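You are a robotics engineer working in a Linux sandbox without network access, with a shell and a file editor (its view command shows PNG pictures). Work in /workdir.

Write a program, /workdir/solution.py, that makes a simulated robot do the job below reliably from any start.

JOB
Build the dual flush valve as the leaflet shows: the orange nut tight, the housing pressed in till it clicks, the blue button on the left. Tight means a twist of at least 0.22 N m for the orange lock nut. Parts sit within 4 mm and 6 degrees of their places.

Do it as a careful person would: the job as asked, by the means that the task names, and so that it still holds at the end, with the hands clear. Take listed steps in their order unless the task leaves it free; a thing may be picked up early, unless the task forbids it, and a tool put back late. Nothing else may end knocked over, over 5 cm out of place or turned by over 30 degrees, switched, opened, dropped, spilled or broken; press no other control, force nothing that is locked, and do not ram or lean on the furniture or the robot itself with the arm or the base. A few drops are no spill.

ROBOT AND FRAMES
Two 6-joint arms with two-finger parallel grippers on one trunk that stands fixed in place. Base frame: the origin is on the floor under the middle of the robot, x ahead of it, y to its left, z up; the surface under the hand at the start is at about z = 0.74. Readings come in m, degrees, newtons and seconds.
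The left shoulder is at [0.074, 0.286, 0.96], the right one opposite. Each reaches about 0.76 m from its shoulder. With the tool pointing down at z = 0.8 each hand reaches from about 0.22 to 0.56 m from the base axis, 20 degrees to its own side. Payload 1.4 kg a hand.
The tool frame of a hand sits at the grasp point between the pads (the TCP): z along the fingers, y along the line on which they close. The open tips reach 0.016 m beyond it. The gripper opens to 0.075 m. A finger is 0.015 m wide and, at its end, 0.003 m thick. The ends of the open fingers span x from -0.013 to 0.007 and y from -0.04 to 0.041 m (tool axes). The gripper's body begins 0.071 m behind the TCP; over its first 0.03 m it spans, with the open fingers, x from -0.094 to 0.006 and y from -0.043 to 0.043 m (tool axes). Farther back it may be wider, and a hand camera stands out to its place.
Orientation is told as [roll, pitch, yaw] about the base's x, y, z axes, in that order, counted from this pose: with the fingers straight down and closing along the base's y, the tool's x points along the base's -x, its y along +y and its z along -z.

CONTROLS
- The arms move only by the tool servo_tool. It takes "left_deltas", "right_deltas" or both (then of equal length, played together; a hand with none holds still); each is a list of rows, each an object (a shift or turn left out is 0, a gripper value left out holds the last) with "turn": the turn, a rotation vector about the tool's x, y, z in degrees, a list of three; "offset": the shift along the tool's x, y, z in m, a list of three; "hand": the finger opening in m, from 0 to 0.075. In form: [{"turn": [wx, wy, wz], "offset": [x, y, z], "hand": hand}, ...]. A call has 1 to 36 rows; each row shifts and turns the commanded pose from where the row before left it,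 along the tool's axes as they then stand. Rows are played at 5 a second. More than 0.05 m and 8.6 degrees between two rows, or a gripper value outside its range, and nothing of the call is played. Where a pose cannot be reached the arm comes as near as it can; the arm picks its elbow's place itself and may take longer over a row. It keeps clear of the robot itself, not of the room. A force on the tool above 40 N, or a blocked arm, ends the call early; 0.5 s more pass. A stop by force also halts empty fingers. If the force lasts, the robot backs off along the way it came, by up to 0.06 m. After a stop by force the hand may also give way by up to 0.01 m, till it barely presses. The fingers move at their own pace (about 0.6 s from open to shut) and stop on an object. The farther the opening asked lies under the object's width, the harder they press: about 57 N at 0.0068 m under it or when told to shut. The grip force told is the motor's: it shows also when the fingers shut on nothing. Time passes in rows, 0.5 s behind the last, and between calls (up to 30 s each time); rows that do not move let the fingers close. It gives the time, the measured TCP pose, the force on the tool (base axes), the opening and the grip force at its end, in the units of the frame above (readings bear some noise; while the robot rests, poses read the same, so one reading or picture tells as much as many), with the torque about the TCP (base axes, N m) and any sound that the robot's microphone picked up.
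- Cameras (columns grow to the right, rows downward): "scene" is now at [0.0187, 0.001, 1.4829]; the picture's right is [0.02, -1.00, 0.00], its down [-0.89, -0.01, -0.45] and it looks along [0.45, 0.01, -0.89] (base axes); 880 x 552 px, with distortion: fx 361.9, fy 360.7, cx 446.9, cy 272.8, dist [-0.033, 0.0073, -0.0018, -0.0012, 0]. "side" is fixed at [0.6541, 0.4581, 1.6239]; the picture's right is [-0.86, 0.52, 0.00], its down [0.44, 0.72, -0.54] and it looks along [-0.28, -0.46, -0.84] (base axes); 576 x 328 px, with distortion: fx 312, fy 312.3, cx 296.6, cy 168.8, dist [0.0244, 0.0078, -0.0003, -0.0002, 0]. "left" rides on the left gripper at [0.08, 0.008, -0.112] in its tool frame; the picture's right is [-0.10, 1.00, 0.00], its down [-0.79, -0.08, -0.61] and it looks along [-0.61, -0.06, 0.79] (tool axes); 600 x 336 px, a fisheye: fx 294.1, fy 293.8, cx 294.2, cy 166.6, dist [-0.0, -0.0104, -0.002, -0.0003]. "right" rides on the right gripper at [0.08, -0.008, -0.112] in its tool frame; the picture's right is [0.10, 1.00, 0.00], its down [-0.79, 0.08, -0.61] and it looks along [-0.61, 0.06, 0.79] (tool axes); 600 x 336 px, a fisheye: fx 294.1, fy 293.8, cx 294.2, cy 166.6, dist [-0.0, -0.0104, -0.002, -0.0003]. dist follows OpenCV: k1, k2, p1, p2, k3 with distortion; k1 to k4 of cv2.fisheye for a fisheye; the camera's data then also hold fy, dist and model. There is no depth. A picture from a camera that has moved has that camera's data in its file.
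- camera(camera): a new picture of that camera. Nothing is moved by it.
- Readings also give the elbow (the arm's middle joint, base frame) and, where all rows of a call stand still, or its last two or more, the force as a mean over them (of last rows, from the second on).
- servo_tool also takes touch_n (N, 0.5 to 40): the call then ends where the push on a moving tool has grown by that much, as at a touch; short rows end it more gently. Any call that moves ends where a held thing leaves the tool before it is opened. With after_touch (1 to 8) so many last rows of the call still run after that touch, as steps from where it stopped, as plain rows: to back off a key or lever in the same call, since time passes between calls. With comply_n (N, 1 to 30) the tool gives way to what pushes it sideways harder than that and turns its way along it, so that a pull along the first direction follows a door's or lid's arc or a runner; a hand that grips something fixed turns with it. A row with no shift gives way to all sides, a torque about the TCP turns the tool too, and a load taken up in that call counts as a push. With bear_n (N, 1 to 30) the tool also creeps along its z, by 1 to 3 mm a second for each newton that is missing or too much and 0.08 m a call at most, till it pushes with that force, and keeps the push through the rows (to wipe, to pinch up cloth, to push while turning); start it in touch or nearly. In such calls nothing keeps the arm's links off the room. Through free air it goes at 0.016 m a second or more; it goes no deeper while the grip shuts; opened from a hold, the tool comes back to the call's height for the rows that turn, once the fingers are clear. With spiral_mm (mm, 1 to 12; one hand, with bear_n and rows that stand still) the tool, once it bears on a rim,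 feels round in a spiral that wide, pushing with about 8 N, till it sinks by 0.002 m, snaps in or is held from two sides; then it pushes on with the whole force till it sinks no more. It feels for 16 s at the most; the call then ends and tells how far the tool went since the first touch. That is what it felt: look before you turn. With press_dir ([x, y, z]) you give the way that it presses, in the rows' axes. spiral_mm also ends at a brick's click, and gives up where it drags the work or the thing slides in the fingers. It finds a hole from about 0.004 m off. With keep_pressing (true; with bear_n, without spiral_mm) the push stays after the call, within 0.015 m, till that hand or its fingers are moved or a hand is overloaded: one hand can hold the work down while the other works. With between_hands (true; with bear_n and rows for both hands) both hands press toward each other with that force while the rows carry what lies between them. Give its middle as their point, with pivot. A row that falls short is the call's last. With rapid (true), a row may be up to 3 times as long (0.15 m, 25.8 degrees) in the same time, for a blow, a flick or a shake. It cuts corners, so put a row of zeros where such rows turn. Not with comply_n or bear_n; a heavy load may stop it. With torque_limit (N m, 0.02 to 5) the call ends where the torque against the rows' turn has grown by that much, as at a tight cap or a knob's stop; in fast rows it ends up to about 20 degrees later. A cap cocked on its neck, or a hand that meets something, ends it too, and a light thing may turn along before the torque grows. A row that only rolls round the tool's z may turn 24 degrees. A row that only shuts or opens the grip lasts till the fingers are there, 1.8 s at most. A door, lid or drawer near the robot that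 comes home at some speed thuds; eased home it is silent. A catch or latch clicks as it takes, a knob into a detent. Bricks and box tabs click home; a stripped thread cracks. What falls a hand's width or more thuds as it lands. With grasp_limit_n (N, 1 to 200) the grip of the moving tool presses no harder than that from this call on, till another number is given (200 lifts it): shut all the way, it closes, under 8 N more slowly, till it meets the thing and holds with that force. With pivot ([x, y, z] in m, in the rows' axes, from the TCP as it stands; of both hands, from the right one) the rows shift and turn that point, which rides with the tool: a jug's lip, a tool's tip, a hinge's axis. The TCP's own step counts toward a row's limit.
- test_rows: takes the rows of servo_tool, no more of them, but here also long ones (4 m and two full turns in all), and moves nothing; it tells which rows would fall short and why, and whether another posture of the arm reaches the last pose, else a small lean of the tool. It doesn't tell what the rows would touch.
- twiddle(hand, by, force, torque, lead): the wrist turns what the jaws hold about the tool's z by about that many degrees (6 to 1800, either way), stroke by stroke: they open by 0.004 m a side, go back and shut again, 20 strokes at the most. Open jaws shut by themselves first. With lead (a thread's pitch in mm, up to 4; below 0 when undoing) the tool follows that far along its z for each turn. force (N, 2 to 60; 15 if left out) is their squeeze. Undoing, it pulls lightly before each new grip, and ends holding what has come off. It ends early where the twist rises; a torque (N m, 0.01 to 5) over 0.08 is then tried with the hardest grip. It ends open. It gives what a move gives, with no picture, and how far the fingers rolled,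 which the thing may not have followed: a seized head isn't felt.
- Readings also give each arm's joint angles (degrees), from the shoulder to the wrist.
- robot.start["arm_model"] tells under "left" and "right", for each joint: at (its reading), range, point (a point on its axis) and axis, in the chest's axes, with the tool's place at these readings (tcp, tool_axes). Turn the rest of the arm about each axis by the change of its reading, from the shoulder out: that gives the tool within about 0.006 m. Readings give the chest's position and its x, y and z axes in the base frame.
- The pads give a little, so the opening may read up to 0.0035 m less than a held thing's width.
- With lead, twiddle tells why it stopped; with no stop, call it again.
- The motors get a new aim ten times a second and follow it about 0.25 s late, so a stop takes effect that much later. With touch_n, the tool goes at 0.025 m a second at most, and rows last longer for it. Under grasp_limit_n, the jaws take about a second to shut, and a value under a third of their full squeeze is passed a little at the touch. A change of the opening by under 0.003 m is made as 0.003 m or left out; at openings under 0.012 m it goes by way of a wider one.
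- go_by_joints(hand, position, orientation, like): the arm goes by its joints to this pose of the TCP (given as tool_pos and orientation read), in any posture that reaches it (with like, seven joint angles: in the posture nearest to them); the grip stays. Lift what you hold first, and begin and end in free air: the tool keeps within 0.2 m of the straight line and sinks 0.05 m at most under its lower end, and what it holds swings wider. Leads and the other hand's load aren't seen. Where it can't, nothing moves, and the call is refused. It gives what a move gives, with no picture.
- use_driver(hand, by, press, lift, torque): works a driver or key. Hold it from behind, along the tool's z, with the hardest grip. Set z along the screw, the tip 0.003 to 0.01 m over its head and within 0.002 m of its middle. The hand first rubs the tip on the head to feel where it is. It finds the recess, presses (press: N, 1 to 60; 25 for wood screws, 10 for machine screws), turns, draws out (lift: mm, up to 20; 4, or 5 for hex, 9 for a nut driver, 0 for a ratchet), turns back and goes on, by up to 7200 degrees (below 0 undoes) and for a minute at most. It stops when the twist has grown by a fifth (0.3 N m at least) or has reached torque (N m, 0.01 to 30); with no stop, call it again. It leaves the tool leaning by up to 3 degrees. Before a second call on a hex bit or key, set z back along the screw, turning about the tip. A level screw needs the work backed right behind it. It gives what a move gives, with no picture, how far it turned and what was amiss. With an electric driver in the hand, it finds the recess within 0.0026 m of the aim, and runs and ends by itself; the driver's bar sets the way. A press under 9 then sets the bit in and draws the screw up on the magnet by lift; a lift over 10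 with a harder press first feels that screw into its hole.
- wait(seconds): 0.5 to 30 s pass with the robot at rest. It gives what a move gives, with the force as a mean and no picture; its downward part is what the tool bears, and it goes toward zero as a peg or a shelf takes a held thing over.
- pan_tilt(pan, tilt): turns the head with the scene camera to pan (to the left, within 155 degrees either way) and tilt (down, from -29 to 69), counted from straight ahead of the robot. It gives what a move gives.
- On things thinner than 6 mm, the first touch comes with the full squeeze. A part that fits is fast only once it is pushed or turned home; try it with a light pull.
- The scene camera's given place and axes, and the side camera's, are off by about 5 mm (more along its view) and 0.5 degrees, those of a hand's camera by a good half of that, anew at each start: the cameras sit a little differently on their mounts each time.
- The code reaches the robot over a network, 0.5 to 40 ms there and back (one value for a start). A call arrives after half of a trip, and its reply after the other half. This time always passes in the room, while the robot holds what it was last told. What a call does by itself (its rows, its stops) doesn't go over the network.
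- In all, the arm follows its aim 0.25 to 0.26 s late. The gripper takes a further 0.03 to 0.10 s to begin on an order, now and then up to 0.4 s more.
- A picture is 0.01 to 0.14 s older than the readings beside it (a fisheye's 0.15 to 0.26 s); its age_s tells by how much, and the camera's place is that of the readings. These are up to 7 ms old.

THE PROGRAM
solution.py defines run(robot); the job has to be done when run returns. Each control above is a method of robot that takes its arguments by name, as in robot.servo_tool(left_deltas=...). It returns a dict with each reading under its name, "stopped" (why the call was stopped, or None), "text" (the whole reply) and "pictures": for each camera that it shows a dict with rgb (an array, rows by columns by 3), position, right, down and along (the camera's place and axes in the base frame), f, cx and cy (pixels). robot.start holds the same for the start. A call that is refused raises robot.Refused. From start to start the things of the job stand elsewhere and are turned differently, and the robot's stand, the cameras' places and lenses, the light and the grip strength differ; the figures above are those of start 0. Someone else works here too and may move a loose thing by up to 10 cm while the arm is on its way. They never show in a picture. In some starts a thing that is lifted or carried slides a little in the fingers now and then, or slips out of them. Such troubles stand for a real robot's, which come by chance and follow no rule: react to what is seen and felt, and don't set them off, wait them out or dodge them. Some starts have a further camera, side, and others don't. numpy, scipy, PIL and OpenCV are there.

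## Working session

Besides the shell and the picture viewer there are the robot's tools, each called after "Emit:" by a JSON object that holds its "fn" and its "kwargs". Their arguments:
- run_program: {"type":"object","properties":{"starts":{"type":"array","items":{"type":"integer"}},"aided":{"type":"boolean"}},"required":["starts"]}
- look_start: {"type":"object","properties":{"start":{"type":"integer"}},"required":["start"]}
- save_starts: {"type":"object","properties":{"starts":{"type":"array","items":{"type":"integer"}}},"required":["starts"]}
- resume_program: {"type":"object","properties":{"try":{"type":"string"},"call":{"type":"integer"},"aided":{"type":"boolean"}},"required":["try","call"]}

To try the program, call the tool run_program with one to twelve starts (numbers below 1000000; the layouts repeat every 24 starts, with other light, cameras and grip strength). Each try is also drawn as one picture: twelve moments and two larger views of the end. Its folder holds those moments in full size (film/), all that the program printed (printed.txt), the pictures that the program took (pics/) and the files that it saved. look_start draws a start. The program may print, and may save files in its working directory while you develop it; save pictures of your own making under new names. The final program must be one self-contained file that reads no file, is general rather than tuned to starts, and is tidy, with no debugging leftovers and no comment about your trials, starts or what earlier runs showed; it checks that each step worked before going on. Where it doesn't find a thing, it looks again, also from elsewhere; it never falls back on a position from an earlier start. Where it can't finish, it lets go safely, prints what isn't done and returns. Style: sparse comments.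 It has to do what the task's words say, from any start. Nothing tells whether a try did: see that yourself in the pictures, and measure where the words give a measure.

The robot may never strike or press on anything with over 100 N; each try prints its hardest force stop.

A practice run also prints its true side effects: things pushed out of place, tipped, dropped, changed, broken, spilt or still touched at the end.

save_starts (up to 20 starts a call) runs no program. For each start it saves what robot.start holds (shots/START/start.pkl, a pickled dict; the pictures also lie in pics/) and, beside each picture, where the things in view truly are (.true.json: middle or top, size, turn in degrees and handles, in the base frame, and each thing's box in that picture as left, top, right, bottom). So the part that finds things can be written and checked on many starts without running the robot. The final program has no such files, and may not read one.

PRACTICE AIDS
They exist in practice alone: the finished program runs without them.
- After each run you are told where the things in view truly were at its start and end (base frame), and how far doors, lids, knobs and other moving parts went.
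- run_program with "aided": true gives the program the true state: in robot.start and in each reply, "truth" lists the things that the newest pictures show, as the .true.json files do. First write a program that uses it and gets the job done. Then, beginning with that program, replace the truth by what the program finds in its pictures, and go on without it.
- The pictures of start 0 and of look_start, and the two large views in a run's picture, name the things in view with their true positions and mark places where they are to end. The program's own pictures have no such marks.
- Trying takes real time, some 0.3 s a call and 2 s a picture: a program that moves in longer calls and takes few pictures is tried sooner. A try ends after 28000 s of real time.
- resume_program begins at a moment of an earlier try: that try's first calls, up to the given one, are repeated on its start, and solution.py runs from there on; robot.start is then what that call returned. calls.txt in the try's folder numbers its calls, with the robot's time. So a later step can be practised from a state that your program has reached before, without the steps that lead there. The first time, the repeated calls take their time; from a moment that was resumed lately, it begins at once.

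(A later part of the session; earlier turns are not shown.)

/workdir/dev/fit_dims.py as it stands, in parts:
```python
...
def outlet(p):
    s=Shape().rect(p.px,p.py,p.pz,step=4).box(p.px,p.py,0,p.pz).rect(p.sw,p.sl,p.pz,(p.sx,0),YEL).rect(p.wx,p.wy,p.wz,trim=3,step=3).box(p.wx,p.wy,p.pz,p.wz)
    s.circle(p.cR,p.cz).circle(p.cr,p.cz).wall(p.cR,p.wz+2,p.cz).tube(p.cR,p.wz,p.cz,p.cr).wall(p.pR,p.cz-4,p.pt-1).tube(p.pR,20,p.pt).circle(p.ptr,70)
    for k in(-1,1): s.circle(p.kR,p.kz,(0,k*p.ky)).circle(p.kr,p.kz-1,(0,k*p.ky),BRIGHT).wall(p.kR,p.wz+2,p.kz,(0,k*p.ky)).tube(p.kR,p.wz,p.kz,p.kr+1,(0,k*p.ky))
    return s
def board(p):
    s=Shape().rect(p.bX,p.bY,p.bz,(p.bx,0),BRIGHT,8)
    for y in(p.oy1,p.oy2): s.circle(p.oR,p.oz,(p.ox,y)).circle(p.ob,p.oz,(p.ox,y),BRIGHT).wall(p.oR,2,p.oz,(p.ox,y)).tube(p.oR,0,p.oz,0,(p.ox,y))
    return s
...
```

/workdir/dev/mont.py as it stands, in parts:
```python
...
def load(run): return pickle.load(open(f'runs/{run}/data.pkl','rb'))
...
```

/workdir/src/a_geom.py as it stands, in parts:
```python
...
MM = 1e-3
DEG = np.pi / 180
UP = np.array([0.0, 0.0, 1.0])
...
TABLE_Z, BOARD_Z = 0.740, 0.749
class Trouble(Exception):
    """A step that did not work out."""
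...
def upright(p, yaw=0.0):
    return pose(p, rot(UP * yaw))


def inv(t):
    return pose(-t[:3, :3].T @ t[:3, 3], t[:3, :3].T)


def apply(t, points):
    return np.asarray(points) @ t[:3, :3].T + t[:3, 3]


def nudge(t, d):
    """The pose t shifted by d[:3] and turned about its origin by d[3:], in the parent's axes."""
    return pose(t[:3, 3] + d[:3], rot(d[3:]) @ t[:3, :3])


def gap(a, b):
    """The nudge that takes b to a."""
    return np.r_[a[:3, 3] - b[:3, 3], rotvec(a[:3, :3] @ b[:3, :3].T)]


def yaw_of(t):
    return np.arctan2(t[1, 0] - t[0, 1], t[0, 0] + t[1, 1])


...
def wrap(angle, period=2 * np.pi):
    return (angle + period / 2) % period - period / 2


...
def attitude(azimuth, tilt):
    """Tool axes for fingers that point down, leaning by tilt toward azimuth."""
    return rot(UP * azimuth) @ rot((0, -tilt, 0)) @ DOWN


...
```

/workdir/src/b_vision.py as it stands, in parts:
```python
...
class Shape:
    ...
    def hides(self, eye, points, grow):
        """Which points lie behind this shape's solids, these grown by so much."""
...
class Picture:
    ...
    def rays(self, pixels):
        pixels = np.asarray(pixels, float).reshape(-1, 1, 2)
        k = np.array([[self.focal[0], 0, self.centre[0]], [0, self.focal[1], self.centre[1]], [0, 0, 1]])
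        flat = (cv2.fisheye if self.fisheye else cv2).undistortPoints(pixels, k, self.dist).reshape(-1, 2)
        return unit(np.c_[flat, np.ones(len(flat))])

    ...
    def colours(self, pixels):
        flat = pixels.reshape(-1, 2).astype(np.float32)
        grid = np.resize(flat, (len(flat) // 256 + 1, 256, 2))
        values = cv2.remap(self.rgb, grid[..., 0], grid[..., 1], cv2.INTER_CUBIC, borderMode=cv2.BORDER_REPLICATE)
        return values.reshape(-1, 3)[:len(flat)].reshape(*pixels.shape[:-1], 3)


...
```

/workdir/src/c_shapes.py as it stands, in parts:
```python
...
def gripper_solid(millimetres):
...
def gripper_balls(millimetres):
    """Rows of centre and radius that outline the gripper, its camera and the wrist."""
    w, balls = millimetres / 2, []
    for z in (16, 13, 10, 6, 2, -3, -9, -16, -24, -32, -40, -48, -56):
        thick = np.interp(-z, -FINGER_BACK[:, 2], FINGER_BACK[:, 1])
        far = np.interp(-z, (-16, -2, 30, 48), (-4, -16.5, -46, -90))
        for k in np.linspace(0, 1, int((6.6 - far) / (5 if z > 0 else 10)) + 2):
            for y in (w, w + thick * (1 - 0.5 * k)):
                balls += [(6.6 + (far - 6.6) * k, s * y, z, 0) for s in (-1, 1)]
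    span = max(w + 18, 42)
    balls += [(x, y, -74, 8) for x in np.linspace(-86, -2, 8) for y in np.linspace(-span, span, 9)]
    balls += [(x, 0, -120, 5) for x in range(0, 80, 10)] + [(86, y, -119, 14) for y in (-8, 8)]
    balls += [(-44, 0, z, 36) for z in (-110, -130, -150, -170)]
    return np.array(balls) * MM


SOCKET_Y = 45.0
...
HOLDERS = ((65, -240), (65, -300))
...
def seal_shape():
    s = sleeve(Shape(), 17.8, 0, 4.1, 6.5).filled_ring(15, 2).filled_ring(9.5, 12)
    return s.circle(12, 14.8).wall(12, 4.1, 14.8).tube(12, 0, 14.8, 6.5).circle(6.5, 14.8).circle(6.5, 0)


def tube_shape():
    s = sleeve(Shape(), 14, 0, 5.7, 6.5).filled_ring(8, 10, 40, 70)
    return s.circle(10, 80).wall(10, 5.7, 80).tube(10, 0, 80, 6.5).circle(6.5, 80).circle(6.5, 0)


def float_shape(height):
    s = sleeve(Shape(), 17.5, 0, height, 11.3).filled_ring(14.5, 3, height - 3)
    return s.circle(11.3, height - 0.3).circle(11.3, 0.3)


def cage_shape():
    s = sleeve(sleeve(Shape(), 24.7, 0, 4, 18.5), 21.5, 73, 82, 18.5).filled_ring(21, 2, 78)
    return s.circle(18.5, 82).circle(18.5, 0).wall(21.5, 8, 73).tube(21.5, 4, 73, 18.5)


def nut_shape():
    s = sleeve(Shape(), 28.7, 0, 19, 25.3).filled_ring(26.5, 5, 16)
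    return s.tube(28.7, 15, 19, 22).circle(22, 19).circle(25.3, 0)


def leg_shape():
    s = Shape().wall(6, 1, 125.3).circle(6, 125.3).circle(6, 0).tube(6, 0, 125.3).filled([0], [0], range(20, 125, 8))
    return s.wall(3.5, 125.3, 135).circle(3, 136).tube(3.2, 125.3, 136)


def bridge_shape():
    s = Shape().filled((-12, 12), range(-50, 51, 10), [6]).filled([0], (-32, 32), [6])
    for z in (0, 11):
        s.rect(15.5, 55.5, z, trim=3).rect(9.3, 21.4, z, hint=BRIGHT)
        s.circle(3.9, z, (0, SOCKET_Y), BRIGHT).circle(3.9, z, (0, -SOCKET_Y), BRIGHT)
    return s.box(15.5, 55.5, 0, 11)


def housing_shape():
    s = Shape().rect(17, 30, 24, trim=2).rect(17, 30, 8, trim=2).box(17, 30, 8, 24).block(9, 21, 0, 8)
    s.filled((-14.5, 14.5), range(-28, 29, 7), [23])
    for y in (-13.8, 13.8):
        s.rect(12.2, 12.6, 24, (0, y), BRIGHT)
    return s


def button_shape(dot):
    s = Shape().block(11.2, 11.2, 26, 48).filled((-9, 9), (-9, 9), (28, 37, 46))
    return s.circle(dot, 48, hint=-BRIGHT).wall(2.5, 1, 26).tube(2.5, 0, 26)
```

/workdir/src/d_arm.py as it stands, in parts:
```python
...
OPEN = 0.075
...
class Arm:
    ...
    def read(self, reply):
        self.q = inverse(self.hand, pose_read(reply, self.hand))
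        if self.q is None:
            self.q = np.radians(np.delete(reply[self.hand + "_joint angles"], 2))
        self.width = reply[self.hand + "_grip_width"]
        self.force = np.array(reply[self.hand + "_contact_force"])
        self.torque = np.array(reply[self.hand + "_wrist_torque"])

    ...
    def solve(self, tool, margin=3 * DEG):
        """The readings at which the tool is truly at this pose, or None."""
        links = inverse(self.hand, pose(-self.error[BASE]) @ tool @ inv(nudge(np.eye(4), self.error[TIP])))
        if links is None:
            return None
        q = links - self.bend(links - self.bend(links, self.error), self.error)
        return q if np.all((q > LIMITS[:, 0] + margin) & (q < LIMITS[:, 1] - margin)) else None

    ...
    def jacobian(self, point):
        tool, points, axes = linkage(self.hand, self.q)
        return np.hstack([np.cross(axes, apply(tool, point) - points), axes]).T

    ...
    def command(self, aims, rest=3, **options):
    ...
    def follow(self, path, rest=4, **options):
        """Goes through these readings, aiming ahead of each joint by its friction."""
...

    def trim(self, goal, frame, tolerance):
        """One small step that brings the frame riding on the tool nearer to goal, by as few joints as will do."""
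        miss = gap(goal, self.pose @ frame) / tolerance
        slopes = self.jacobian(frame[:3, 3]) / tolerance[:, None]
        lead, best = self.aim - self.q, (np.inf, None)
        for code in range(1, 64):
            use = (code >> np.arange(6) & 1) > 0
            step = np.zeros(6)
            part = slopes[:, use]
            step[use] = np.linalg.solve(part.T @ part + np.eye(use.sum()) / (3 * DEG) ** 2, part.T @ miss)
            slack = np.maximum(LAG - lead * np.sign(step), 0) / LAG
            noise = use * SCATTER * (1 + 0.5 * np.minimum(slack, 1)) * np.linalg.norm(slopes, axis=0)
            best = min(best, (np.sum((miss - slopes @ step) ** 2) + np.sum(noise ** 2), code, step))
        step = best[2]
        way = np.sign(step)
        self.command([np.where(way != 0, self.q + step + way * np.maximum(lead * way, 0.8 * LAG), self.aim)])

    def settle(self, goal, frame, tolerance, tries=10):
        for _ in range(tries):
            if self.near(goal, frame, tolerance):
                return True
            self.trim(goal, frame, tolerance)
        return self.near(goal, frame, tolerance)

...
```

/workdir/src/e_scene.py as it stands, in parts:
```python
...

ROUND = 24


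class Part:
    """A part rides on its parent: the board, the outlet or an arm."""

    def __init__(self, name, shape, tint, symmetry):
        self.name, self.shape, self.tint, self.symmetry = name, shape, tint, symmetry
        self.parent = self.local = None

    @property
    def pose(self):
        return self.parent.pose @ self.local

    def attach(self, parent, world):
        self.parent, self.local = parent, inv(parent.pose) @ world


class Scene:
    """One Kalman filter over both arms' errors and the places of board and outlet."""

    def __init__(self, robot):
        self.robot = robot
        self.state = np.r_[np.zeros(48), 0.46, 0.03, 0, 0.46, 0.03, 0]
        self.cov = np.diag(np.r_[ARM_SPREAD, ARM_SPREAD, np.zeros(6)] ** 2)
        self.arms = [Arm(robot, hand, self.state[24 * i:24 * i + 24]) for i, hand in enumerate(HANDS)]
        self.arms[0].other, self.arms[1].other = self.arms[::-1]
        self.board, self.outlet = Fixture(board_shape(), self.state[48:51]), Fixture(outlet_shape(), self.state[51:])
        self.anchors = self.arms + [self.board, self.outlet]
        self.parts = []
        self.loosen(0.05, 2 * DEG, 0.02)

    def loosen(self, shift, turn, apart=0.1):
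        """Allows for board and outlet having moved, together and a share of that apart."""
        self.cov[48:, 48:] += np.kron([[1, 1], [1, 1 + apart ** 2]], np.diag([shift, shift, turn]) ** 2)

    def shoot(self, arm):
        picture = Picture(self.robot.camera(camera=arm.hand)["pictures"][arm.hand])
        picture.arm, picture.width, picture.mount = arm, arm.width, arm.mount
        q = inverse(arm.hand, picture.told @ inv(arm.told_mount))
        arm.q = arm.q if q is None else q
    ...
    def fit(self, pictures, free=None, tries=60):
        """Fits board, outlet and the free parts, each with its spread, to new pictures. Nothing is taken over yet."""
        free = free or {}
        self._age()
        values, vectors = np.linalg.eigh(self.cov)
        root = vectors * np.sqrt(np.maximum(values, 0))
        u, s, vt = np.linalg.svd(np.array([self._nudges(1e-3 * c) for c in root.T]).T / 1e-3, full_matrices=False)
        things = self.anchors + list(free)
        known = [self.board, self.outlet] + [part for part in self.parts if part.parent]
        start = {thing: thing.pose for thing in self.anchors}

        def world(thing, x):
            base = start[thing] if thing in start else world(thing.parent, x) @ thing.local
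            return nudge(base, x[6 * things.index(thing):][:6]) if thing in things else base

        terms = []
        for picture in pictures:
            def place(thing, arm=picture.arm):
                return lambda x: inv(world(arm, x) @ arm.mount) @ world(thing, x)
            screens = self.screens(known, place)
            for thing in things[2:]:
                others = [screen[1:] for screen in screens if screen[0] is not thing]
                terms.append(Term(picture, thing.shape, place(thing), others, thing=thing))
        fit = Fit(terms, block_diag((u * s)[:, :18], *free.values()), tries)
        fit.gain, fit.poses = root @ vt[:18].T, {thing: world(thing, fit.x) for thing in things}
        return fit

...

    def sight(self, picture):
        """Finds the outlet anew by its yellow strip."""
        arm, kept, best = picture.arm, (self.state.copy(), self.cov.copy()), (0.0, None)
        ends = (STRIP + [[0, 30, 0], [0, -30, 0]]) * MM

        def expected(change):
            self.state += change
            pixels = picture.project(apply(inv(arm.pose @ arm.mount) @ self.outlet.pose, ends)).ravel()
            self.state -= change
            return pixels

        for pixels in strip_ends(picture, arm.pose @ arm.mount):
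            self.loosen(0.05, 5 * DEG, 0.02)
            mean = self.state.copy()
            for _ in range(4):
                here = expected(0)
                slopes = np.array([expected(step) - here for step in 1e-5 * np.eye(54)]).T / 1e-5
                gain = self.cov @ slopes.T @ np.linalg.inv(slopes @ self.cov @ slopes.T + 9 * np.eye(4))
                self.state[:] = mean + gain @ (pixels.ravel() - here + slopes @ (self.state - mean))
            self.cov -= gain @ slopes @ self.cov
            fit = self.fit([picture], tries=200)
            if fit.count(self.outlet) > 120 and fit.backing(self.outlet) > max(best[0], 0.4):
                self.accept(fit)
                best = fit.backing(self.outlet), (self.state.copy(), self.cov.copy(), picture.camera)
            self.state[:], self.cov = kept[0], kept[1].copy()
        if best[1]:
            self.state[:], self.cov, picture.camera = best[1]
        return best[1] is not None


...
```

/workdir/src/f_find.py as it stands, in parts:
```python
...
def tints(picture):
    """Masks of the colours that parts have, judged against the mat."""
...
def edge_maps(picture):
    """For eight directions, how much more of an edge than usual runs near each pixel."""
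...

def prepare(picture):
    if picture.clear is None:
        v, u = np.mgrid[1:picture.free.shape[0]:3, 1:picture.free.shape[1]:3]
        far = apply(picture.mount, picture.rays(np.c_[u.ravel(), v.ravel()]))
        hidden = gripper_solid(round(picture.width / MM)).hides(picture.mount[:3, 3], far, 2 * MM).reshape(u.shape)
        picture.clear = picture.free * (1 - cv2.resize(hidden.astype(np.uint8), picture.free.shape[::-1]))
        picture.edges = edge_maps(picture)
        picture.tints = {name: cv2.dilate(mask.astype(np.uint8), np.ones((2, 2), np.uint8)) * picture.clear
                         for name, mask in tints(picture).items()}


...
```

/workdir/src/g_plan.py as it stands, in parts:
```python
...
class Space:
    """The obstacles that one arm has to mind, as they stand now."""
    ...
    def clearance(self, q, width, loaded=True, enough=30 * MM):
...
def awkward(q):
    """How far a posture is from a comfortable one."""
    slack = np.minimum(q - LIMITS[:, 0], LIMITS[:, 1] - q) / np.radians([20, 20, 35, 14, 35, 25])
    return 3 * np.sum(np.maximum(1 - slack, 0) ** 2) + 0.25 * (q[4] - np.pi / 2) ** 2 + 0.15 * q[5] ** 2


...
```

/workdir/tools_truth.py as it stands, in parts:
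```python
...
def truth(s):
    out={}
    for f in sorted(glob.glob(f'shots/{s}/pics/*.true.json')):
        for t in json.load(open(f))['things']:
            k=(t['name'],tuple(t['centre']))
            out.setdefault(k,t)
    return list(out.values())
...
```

View /workdir/view/a.png

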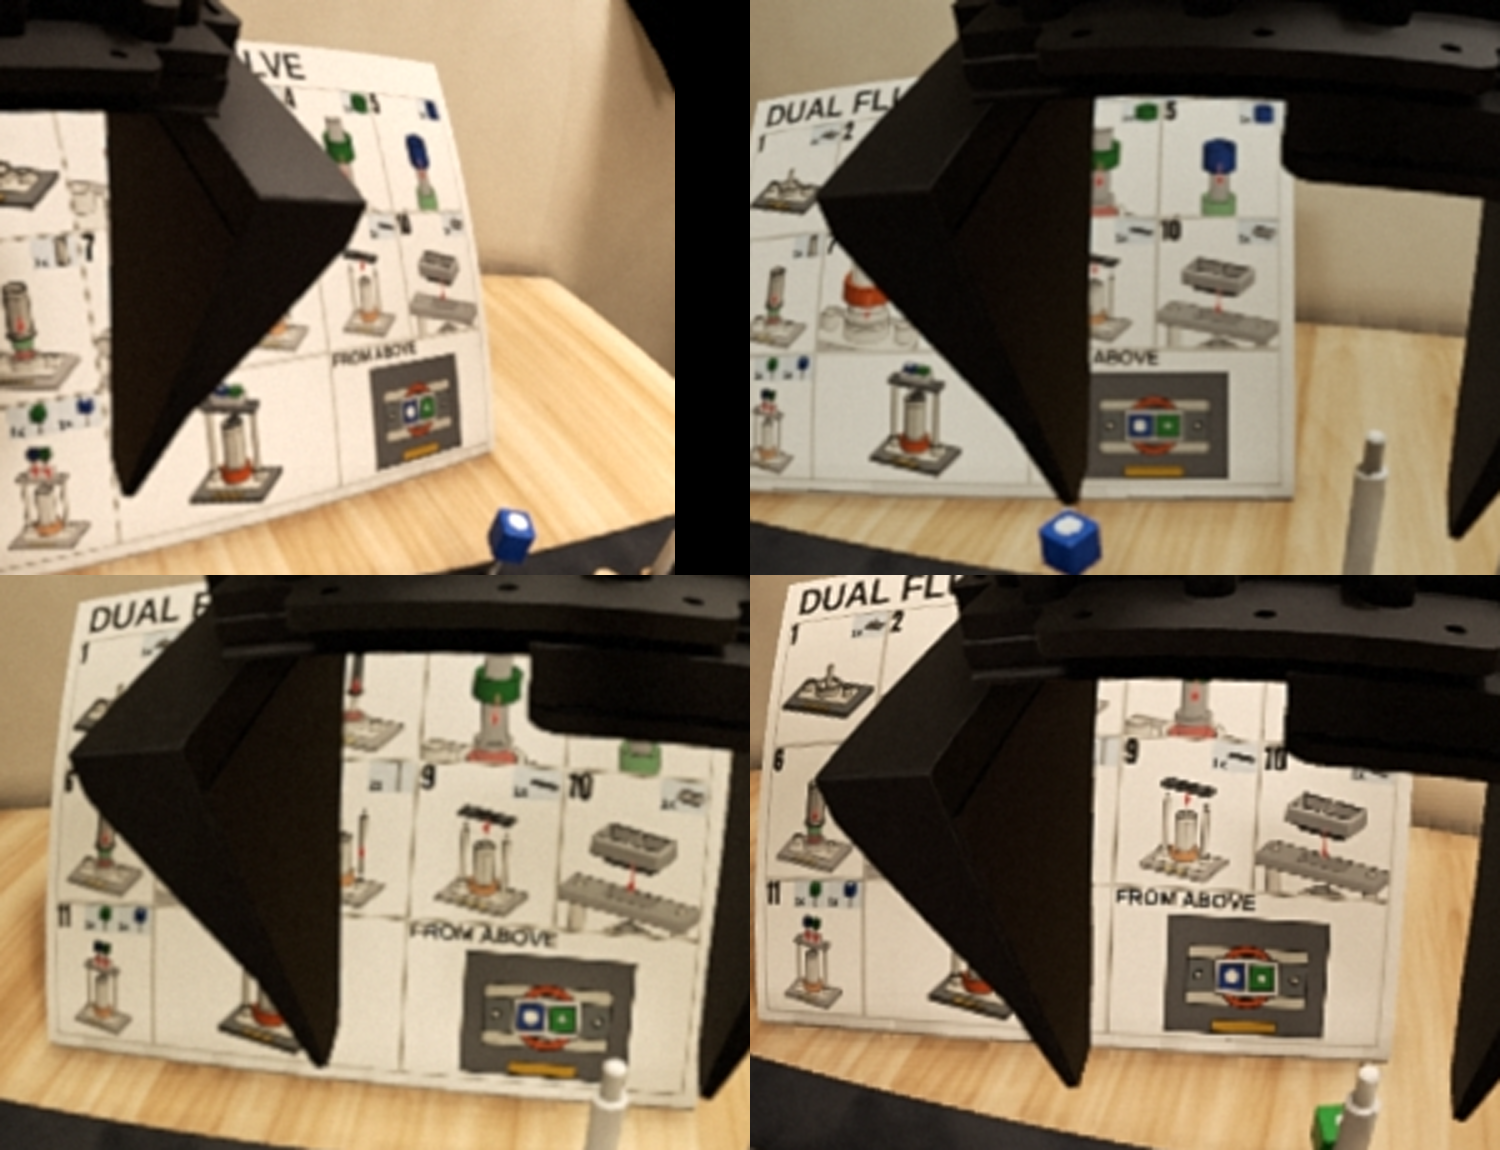

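```bash
cd /workdir && python - <<'E'
s=open('/workdir/src/e_scene.py').read()
a=s.index('ROUND = 24'); b=s.index('class Scene:')
s=s[:a]+'''ROUND = 24


class Part:
    """A part rides on its parent: the board, the outlet or an arm. Measures are given in mm.

    seat: its place in the outlet's frame; entry: its height there when it meets its guides;
    grips: rows of height, width and the azimuths from which the fingers may come.
    """

    def __init__(self, name, shape, tint, symmetry, seat, entry, grips, guides=(), drop=0):
        self.name, self.shape, self.tint, self.symmetry = name, shape, tint, symmetry
        self.seat, self.entry, self.drop = pose(np.array(seat) * MM), entry * MM, drop * MM
        self.grips, self.guides = grips, guides
        self.height = shape.skin[:, 2].max()
        self.parent = self.local = None

    @property
    def pose(self):
        return self.parent.pose @ self.local

    def attach(self, parent, world):
        self.parent, self.local = parent, inv(parent.pose) @ world


def valve_parts():
    """The parts in the leaflet's order."""
    around, across, square = range(0, 360, 15), (90, 270), (0, 90, 180, 270)
    seal = Part("red seal", seal_shape(), "red", ROUND, (0, 0, 28), 70, [(15, 24, around)], drop=5)
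    tube = Part("overflow tube", tube_shape(), "grey", ROUND, (0, 0, 42.8), 70, [(55, 20, around), (68, 20, around)])
    green = Part("green float", float_shape(20), "green", ROUND, (0, 0, 48.5), 122.8, [(14, 35, around)], [tube])
    blue = Part("blue float", float_shape(30), "blue", ROUND, (0, 0, 68.5), 122.8, [(18, 35, around)], [tube])
    cage = Part("cage", cage_shape(), "pale", ROUND, (0, 0, 35.5), 98.5, [(75, 43, around)], [blue])
    nut = Part("orange nut", nut_shape(), "orange", ROUND, (0, 0, 35.5), 102.5, [(15, 57.4, around)], [cage])
    legs = [Part(name, leg_shape(), "pale", ROUND, (0, y, 20), 34.8, [(g, 12, around) for g in (85, 110)])
            for name, y in (("left leg", SOCKET_Y), ("right leg", -SOCKET_Y))]
    bridge = Part("bridge", bridge_shape(), "pale", 2, (0, 0, 145), 156, [(g, 32, across) for g in (9, 12)], legs)
    housing = Part("button housing", housing_shape(), "pale", 2, (0, 0, 148), 156,
                   [(20, 34, across), (20, 60, (0, 180))], [bridge])
    buttons = [Part(tint + " button", button_shape(dot), tint, 4, (0, y, 132), 158, [(47, 22.4, square)], [housing], 3)
               for tint, dot, y in (("blue", 6.5, 13.8), ("green", 3.5, -13.8))]
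    return [seal, tube, green, blue, cage, nut, *legs, bridge, housing, *buttons]


'''+s[b:]
s=s.replace("        self.parts = []\n","        self.parts = valve_parts()\n")
s=s.replace('''    def sight(self, picture):''','''    def mouth(self, part):
        """The part's pose as it meets its guides, where these stand now."""
        if not part.guides:
            return self.outlet.pose @ pose((*part.seat[:2, 3], part.entry))
        tops = np.array([apply(guide.pose, guide.height * UP) for guide in part.guides])
        yaw = yaw_of(self.outlet.pose)
        if len(tops) == 2:
            yaw = np.arctan2(tops[1, 0] - tops[0, 0], tops[0, 1] - tops[1, 1])
        elif part.symmetry != ROUND:
            yaw += wrap(yaw_of(part.guides[0].pose) - yaw, np.pi)
        return upright((*tops.mean(0)[:2], BOARD_Z + part.entry), yaw) @ pose((*part.seat[:2, 3], 0))

    def sight(self, picture):''')
open('/workdir/src/e_scene.py','w').write(s)

s=open('/workdir/src/d_arm.py').read()
s=s.replace('''    def trim(self, goal, frame, tolerance):''','''    def glide(self, goal, frame, step=10 * MM, **options):
        """Takes a frame that rides on the tool straight to goal."""
        start = self.pose @ frame
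        way = gap(goal, start)
        rows = int(max(np.linalg.norm(way[:3]) / step, np.linalg.norm(way[3:]) / (4 * DEG))) + 2
        path = [self.solve(nudge(start, way * share) @ inv(frame), 0) for share in np.linspace(0, 1, rows + 1)[1:]]
        if any(q is None for q in path):
            raise Trouble("the way is out of reach")
        return self.follow(path, **options)

    def trim(self, goal, frame, weights):''')
s=s.replace('''        miss = gap(goal, self.pose @ frame) / tolerance
        slopes = self.jacobian(frame[:3, 3]) / tolerance[:, None]
''','''        miss = weights @ gap(goal, self.pose @ frame)
        slopes = weights @ self.jacobian(frame[:3, 3])
''')
a=s.index('    def settle(')
s=s[:a]+'''    def settle(self, goal, frame, weights, tries=10):
        for _ in range(tries):
            if self.miss(goal, frame, weights) < 1:
                return
            self.trim(goal, frame, weights)

    def miss(self, goal, frame, weights):
        miss = weights @ gap(goal, self.pose @ frame)
        return max(np.hypot(*miss[:2]), abs(miss[2]), np.hypot(*miss[3:5]), abs(miss[5]))

    def set_fingers(self, opening, rest=6, **options):
        self.opening = float(np.clip(opening, 0, OPEN))
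        return self.command([self.aim], rest, **options)


def within(sideways, height, lean, yaw):
    """Weights for misses of a pose, from what is allowed in mm and degrees."""
    return np.diag(1 / np.array([sideways * MM, sideways * MM, height * MM, lean * DEG, lean * DEG, yaw * DEG]))
'''
open('/workdir/src/d_arm.py','w').write(s)

s=open('/workdir/src/c_shapes.py').read()
s=s.replace('''            balls += [(6.6 + (far - 6.6) * k, s * y, z, 0) for s in (-1, 1)]''','''            balls += [(6.6 + (far - 6.6) * k, s * y, z, 0.03 * (16 - z)) for s in (-1, 1)]''')
s=s.replace("balls += [(x, y, -74, 8) for x","balls += [(x, y, -74, 11) for x").replace("[(86, y, -119, 14) for y","[(86, y, -119, 18) for y")
open('/workdir/src/c_shapes.py','w').write(s)

s=open('/workdir/src/f_find.py').read()
s=s.replace('''        picture.edges = edge_maps(picture)
''','')
s=s.replace('''    for picture in pictures:
        prepare(picture)
    guesses = []''','''    for picture in pictures:
        if picture.edges is None:
            picture.edges = edge_maps(picture)
    guesses = []''')
s=s.replace('''def prepare(picture):
    if picture.clear is None:
        v, u = np.mgrid[1:picture.free.shape[0]:3, 1:picture.free.shape[1]:3]
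        far = apply(picture.mount, picture.rays(np.c_[u.ravel(), v.ravel()]))
        hidden = gripper_solid(round(picture.width / MM)).hides(picture.mount[:3, 3], far, 2 * MM).reshape(u.shape)
        picture.clear = picture.free * (1 - cv2.resize(hidden.astype(np.uint8), picture.free.shape[::-1]))
        picture.tints = {name: cv2.dilate(mask.astype(np.uint8), np.ones((2, 2), np.uint8)) * picture.clear
                         for name, mask in tints(picture).items()}
''','''def prepare(picture):
    """Marks what the picture shows beside its own gripper, and in which colours."""
    v, u = np.mgrid[1:picture.free.shape[0]:3, 1:picture.free.shape[1]:3]
    far = apply(picture.mount, picture.rays(np.c_[u.ravel(), v.ravel()]))
    hidden = gripper_solid(round(picture.width / MM)).hides(picture.mount[:3, 3], far, 2 * MM).reshape(u.shape)
    picture.clear = picture.free * (1 - cv2.resize(hidden.astype(np.uint8), picture.free.shape[::-1]))
    picture.tints = {name: cv2.dilate(mask.astype(np.uint8), np.ones((2, 2), np.uint8)) * picture.clear
                     for name, mask in tints(picture).items()}
    return picture
''')
open('/workdir/src/f_find.py','w').write(s)
E
cat >> src/g_plan.py <<'E'


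# ---------------------------------------------------------------- grasps

CONTACT = pose(np.array([-1, 0, 10]) * MM)
TILTS = np.radians([-30, -15, 0, 10, 20, 30, 40, 50, 60, 75])


def raised(t, height):
    return pose(UP * height) @ t


def fits(space, tool, width, opening):
    """A cost for holding something of this width with the tool there, or None if there is no room."""
    arm = space.arm
    q, above = arm.solve(tool), arm.solve(raised(tool, 10 * MM))
    if q is None or above is None or arm.solve(raised(tool, 60 * MM)) is None:
        return None
    if min(space.clearance(q, w, False) for w in (width, opening)) < 0.5 * MM:
        return None
    room = space.clearance(above, opening, False, 10 * MM)
    return None if room < 2.5 * MM else 3 * (1 - room / (10 * MM)) ** 2


def ranked(arm, tools):
    """Cost and pose of the tool poses that the arm reaches, the most comfortable first."""
    postures = [(arm.solve(tool), tool) for tool in tools]
    return sorted(((awkward(q), tool) for q, tool in postures if q is not None), key=lambda option: option[0])


def best_fit(space, options, width, opening):
    best = (np.inf, None)
    for cost, tool in options:
        if cost < best[0]:
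            extra = fits(space, tool, width, opening)
            if extra is not None and cost + extra < best[0]:
                best = (cost + extra, tool)
    return best


def spins(part, place):
    return [place @ upright((0, 0, 0), 2 * np.pi * k / part.symmetry) for k in range(part.symmetry)]


def plan_grasp(scene, part, goals):
    """Cost, arm, tool pose and width of the best grasp with which the part can also be set down at a goal."""
    plans = []
    for arm in scene.arms:
        space = Space(scene, arm, False, {part: None})
        for (height, width, azimuths), tilt in product(part.grips, TILTS):
            holds = [pose(UP * height * MM, attitude(a * DEG, tilt)) @ inv(CONTACT) for a in azimuths]
            for group in [holds] if part.symmetry in (ROUND, 4) else [[hold] for hold in holds]:
                takes = ranked(arm, [part.pose @ hold for hold in group])
                gives = takes and ranked(arm, [spin @ group[0] for goal in goals for spin in spins(part, goal)])
                if gives:
                    base = 0.5 * (tilt - 15 * DEG) ** 2
                    plans.append((base + takes[0][0] + gives[0][0], base, space, takes, gives, width * MM))
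    best = (np.inf, None, None, None)
    for least, base, space, takes, gives, width in sorted(plans, key=lambda plan: plan[0]):
        if least < best[0]:
            take, tool = best_fit(space, takes, width, min(width + 14 * MM, OPEN))
            cost = base + take + (best_fit(space, gives, width, width + 6 * MM)[0] if take < best[0] else 0)
            if cost < best[0]:
                best = (cost, space.arm, tool, width)
    return best
E
cat > dev/t3.py <<'E'
exec(open('/workdir/dev/vis.py').read())
from tools_truth import truth
NAMES={'red valve seal':'red seal','green valve float':'green float','blue valve float':'blue float','float cage':'cage','orange lock nut':'orange nut','valve bridge':'bridge','blue push button':'blue button','green push button':'green button'}
class R: pass
r=R(); r.start=pickle.load(open('shots/0/start.pkl','rb'))
for s in map(int,sys.argv[1:]):
    T=truth(s); sc=Scene(r); o=[t for t in T if 'outlet' in t['name']]; o=o[0]['centre'] if o else (.51,-.07)
    sc.state[48:]=[o[0],o[1],0]*2; P={p.name:p for p in sc.parts}
    for t in T:
        p=P.get(NAMES.get(t['name'],t['name']))
        if p: p.attach(sc.board,upright((*t['centre'][:2],.74 if t['foot_top_z'][0]<.745 and t['tilt']<2 else .749),(t['yaw']+90)*DEG))
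    for p,h in zip(sc.parts[6:8],HOLDERS): p.attach(sc.board,sc.board.pose@pose((h[0]*MM,h[1]*MM,0)))
    sc.parts=[p for p in sc.parts if p.parent]; out=[]; t0=time.time()
    for p in sc.parts:
        goal=sc.outlet.pose@p.seat
        c,arm,tool,w=plan_grasp(sc,p,[raised(goal,p.drop)])
        out.append(f"{p.name[:5]}:"+('NONE' if arm is None else f"{arm.hand[0]} {c:.1f} t{np.arccos(-tool[2,2])/DEG*np.sign(-tool[2,0]+1e-9):.0f}"))
        p.attach(sc.outlet,goal)
    print(s,o[:2],' | '.join(out),round(time.time()-t0))
E
(python dev/t3.py $(seq 0 11) > /tmp/a.txt & python dev/t3.py $(seq 12 23) > /tmp/b.txt; wait; cat /tmp/a.txt /tmp/b.txt)
```

```text
0 [0.41, -0.02] red s:l 0.1 t20 | overf:l 0.0 t10 | green:l 0.1 t30 | blue :l 0.0 t20 | cage:l 0.0 t10 | orang:l 0.1 t20 | left :r 0.0 t20 | right:r 0.0 t10 | bridg:r 0.3 t20 | butto:r 0.1 t20 | blue :r 0.2 t20 | green:r 0.2 t20 2
1 [0.41, 0.03] red s:r 0.1 t20 | overf:l 0.0 t10 | green:l 0.0 t20 | blue :r 0.0 t20 | cage:l 0.0 t10 | orang:l 0.1 t20 | left :r 0.0 t20 | right:r 0.0 t10 | bridg:l 0.1 t10 | butto:r 0.1 t20 | blue :r 0.2 t30 | green:r 0.2 t30 2
2 [0.51, -0.02] red s:r 0.1 t20 | overf:l 0.0 t30 | green:l 0.1 t30 | blue :l 0.0 t30 | cage:l 0.0 t30 | orang:l 0.1 t20 | left :r 0.0 t30 | right:r 0.0 t20 | bridg:l 0.6 t50 | butto:r 0.1 t30 | blue :r 0.3 t40 | green:NONE 1
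3 [0.41, -0.02] red s:r 0.1 t20 | overf:r 0.0 t10 | green:r 0.1 t40 | blue :l 0.0 t20 | cage:l 0.0 t10 | orang:l 0.1 t20 | left :r 0.0 t20 | right:r 0.0 t10 | bridg:r 0.4 t20 | butto:l 0.4 t20 | blue :r 0.1 t20 | green:r 0.2 t20 2
4 [0.51, -0.07] red s:r 0.1 t20 | overf:r 0.0 t30 | green:l 0.1 t30 | blue :r 0.0 t20 | cage:l 0.0 t30 | orang:l 0.1 t30 | left :r 0.0 t20 | right:r 0.0 t20 | bridg:r 0.6 t40 | butto:r 0.2 t30 | blue :r 0.2 t30 | green:r 0.4 t40 1
5 [0.46, 0.13] red s:l 0.1 t20 | overf:l 0.0 t10 | green:l 0.0 t10 | blue :l 0.0 t20 | cage:l 0.0 t20 | orang:l 0.1 t20 | left :l 0.1 t40 | right:r 0.0 t30 | bridg:NONE | butto:l 0.3 t20 | blue :l 0.0 t20 | green:l 0.4 t30 1
6 [0.46, -0.07] red s:l 0.1 t20 | overf:l 0.0 t30 | green:r 0.0 t20 | blue :r 0.0 t20 | cage:r 0.0 t20 | orang:l 0.1 t20 | left :r 0.0 t20 | right:r 0.0 t10 | bridg:r 0.6 t20 | butto:r 0.2 t20 | blue :NONE | green:r 0.3 t30 1
7 [0.51, 0.13] red s:l 0.1 t20 | overf:l 0.0 t10 | green:l 0.0 t20 | blue :l 0.0 t20 | cage:l 0.0 t20 | orang:l 0.1 t20 | left :r 0.2 t50 | right:r 0.1 t40 | bridg:NONE | butto:l 0.2 t20 | blue :NONE | green:l 0.5 t40 1
8 [0.41, 0.08] red s:l 0.1 t20 | overf:l 0.0 t10 | green:l 0.0 t20 | blue :r 0.0 t20 | cage:l 0.0 t0 | orang:l 0.1 t20 | left :r 0.0 t30 | right:r 0.0 t20 | bridg:l 0.2 t20 | butto:l 0.2 t10 | blue :l 0.1 t20 | green:r 0.2 t30 1
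9 [0.41, -0.07] red s:r 0.1 t20 | overf:r 0.0 t10 | green:r 0.0 t20 | blue :l 0.0 t20 | cage:l 0.0 t20 | orang:l 0.1 t20 | left :r 0.0 t10 | right:r 0.0 t10 | bridg:r 0.4 t10 | butto:r 0.1 t10 | blue :r 0.3 t40 | green:r 0.3 t20 2
10 [0.46, 0.08] red s:l 0.1 t20 | overf:l 0.0 t10 | green:l 0.0 t20 | blue :l 0.0 t20 | cage:l 0.0 t10 | orang:l 0.1 t20 | left :r 0.1 t40 | right:r 0.0 t20 | bridg:r 0.3 t40 | butto:l 0.1 t20 | blue :l 0.1 t30 | green:l 0.3 t30 1
11 [0.41, 0.08] red s:l 0.1 t20 | overf:l 0.0 t20 | green:r 0.0 t20 | blue :l 0.0 t20 | cage:l 0.0 t10 | orang:l 0.1 t20 | left :r 0.0 t30 | right:r 0.0 t20 | bridg:r 0.7 t30 | butto:l 0.1 t10 | blue :r 0.4 t40 | green:r 0.2 t30 2
12 [0.46, 0.03] red s:r 0.1 t20 | overf:l 0.0 t10 | green:l 0.0 t20 | blue :l 0.0 t20 | cage:l 0.0 t30 | orang:l 0.1 t20 | left :r 0.0 t30 | right:r 0.0 t20 | bridg:r 0.5 t30 | butto:r 0.2 t30 | blue :l 0.2 t30 | green:r 0.4 t40 1
13 [0.41, 0.03] red s:r 0.1 t20 | overf:l 0.1 t0 | green:l 0.0 t20 | blue :l 0.0 t20 | cage:r 0.0 t20 | orang:l 0.1 t20 | left :r 0.0 t20 | right:r 0.0 t10 | bridg:l 0.2 t30 | butto:l 0.2 t20 | blue :r 0.4 t40 | green:r 0.3 t30 2
14 [0.41, 0.03] red s:l 0.1 t20 | overf:l 0.0 t10 | green:l 0.0 t20 | blue :l 0.0 t10 | cage:l 0.0 t10 | orang:l 0.1 t20 | left :r 0.0 t20 | right:r 0.0 t10 | bridg:r 0.2 t20 | butto:r 0.2 t20 | blue :r 0.2 t30 | green:r 0.2 t30 1
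15 [0.46, 0.08] red s:l 0.1 t20 | overf:l 0.0 t10 | green:l 0.0 t20 | blue :l 0.0 t20 | cage:l 0.0 t30 | orang:l 0.1 t20 | left :r 0.1 t40 | right:r 0.0 t20 | bridg:l 0.2 t20 | butto:l 0.1 t20 | blue :l 0.2 t30 | green:l 0.3 t30 1
16 [0.46, -0.02] red s:r 0.1 t20 | overf:l 0.0 t20 | green:r 0.0 t20 | blue :l 0.0 t20 | cage:l 0.0 t20 | orang:l 0.1 t20 | left :r 0.0 t20 | right:r 0.0 t10 | bridg:r 0.3 t30 | butto:r 0.2 t20 | blue :r 0.1 t30 | green:r 0.2 t30 1
17 [0.51, -0.07] red s:r 0.1 t20 | overf:l 0.0 t30 | green:r 0.0 t20 | blue :l 0.0 t30 | cage:r 0.0 t20 | orang:l 0.1 t30 | left :r 0.0 t20 | right:r 0.0 t20 | bridg:l 0.5 t50 | butto:l 0.4 t50 | blue :NONE | green:r 0.4 t40 1
18 [0.46, 0.13] red s:l 0.1 t20 | overf:l 0.0 t10 | green:l 0.0 t20 | blue :l 0.0 t20 | cage:l 0.0 t10 | orang:l 0.1 t20 | left :l 0.1 t40 | right:r 0.0 t30 | bridg:r 0.4 t50 | butto:l 0.1 t10 | blue :l 0.2 t40 | green:l 0.3 t30 2
19 [0.51, 0.03] red s:l 0.1 t20 | overf:l 0.0 t20 | green:l 0.0 t20 | blue :l 0.0 t30 | cage:l 0.0 t20 | orang:l 0.1 t30 | left :r 0.1 t40 | right:r 0.0 t20 | bridg:l 0.4 t40 | butto:l 0.3 t30 | blue :r 0.3 t40 | green:NONE 1
20 (0.51, -0.07) red s:l 0.1 t30 | overf:r 0.0 t20 | green:r 0.0 t20 | blue :r 0.0 t20 | cage:l 0.0 t30 | orang:l 0.1 t30 | left :r 0.0 t20 | right:r 0.0 t20 | bridg:l 0.5 t50 | butto:r 0.3 t30 | blue :r 0.1 t30 | green:r 0.4 t40 1
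21 [0.41, 0.03] red s:r 0.1 t20 | overf:r 0.0 t10 | green:l 0.0 t20 | blue :r 0.0 t20 | cage:l 0.0 t10 | orang:l 0.1 t20 | left :r 0.0 t20 | right:r 0.0 t10 | bridg:r 0.1 t20 | butto:r 0.2 t20 | blue :r 0.2 t30 | green:r 0.2 t30 2
22 [0.41, -0.07] red s:l 0.1 t20 | overf:r 0.0 t10 | green:l 0.0 t20 | blue :l 0.0 t20 | cage:l 0.0 t20 | orang:l 0.1 t20 | left :r 0.0 t10 | right:r 0.0 t10 | bridg:r 0.2 t10 | butto:r 0.1 t10 | blue :r 0.1 t20 | green:r 0.2 t20 1
23 [0.41, 0.03] red s:l 0.1 t20 | overf:r 0.0 t10 | green:r 0.0 t20 | blue :r 0.0 t20 | cage:l 0.0 t10 | orang:l 0.1 t20 | left :r 0.0 t20 | right:r 0.0 t10 | bridg:r 0.1 t20 | butto:r 0.2 t20 | blue :r 0.3 t30 | green:l 0.3 t30 2
```

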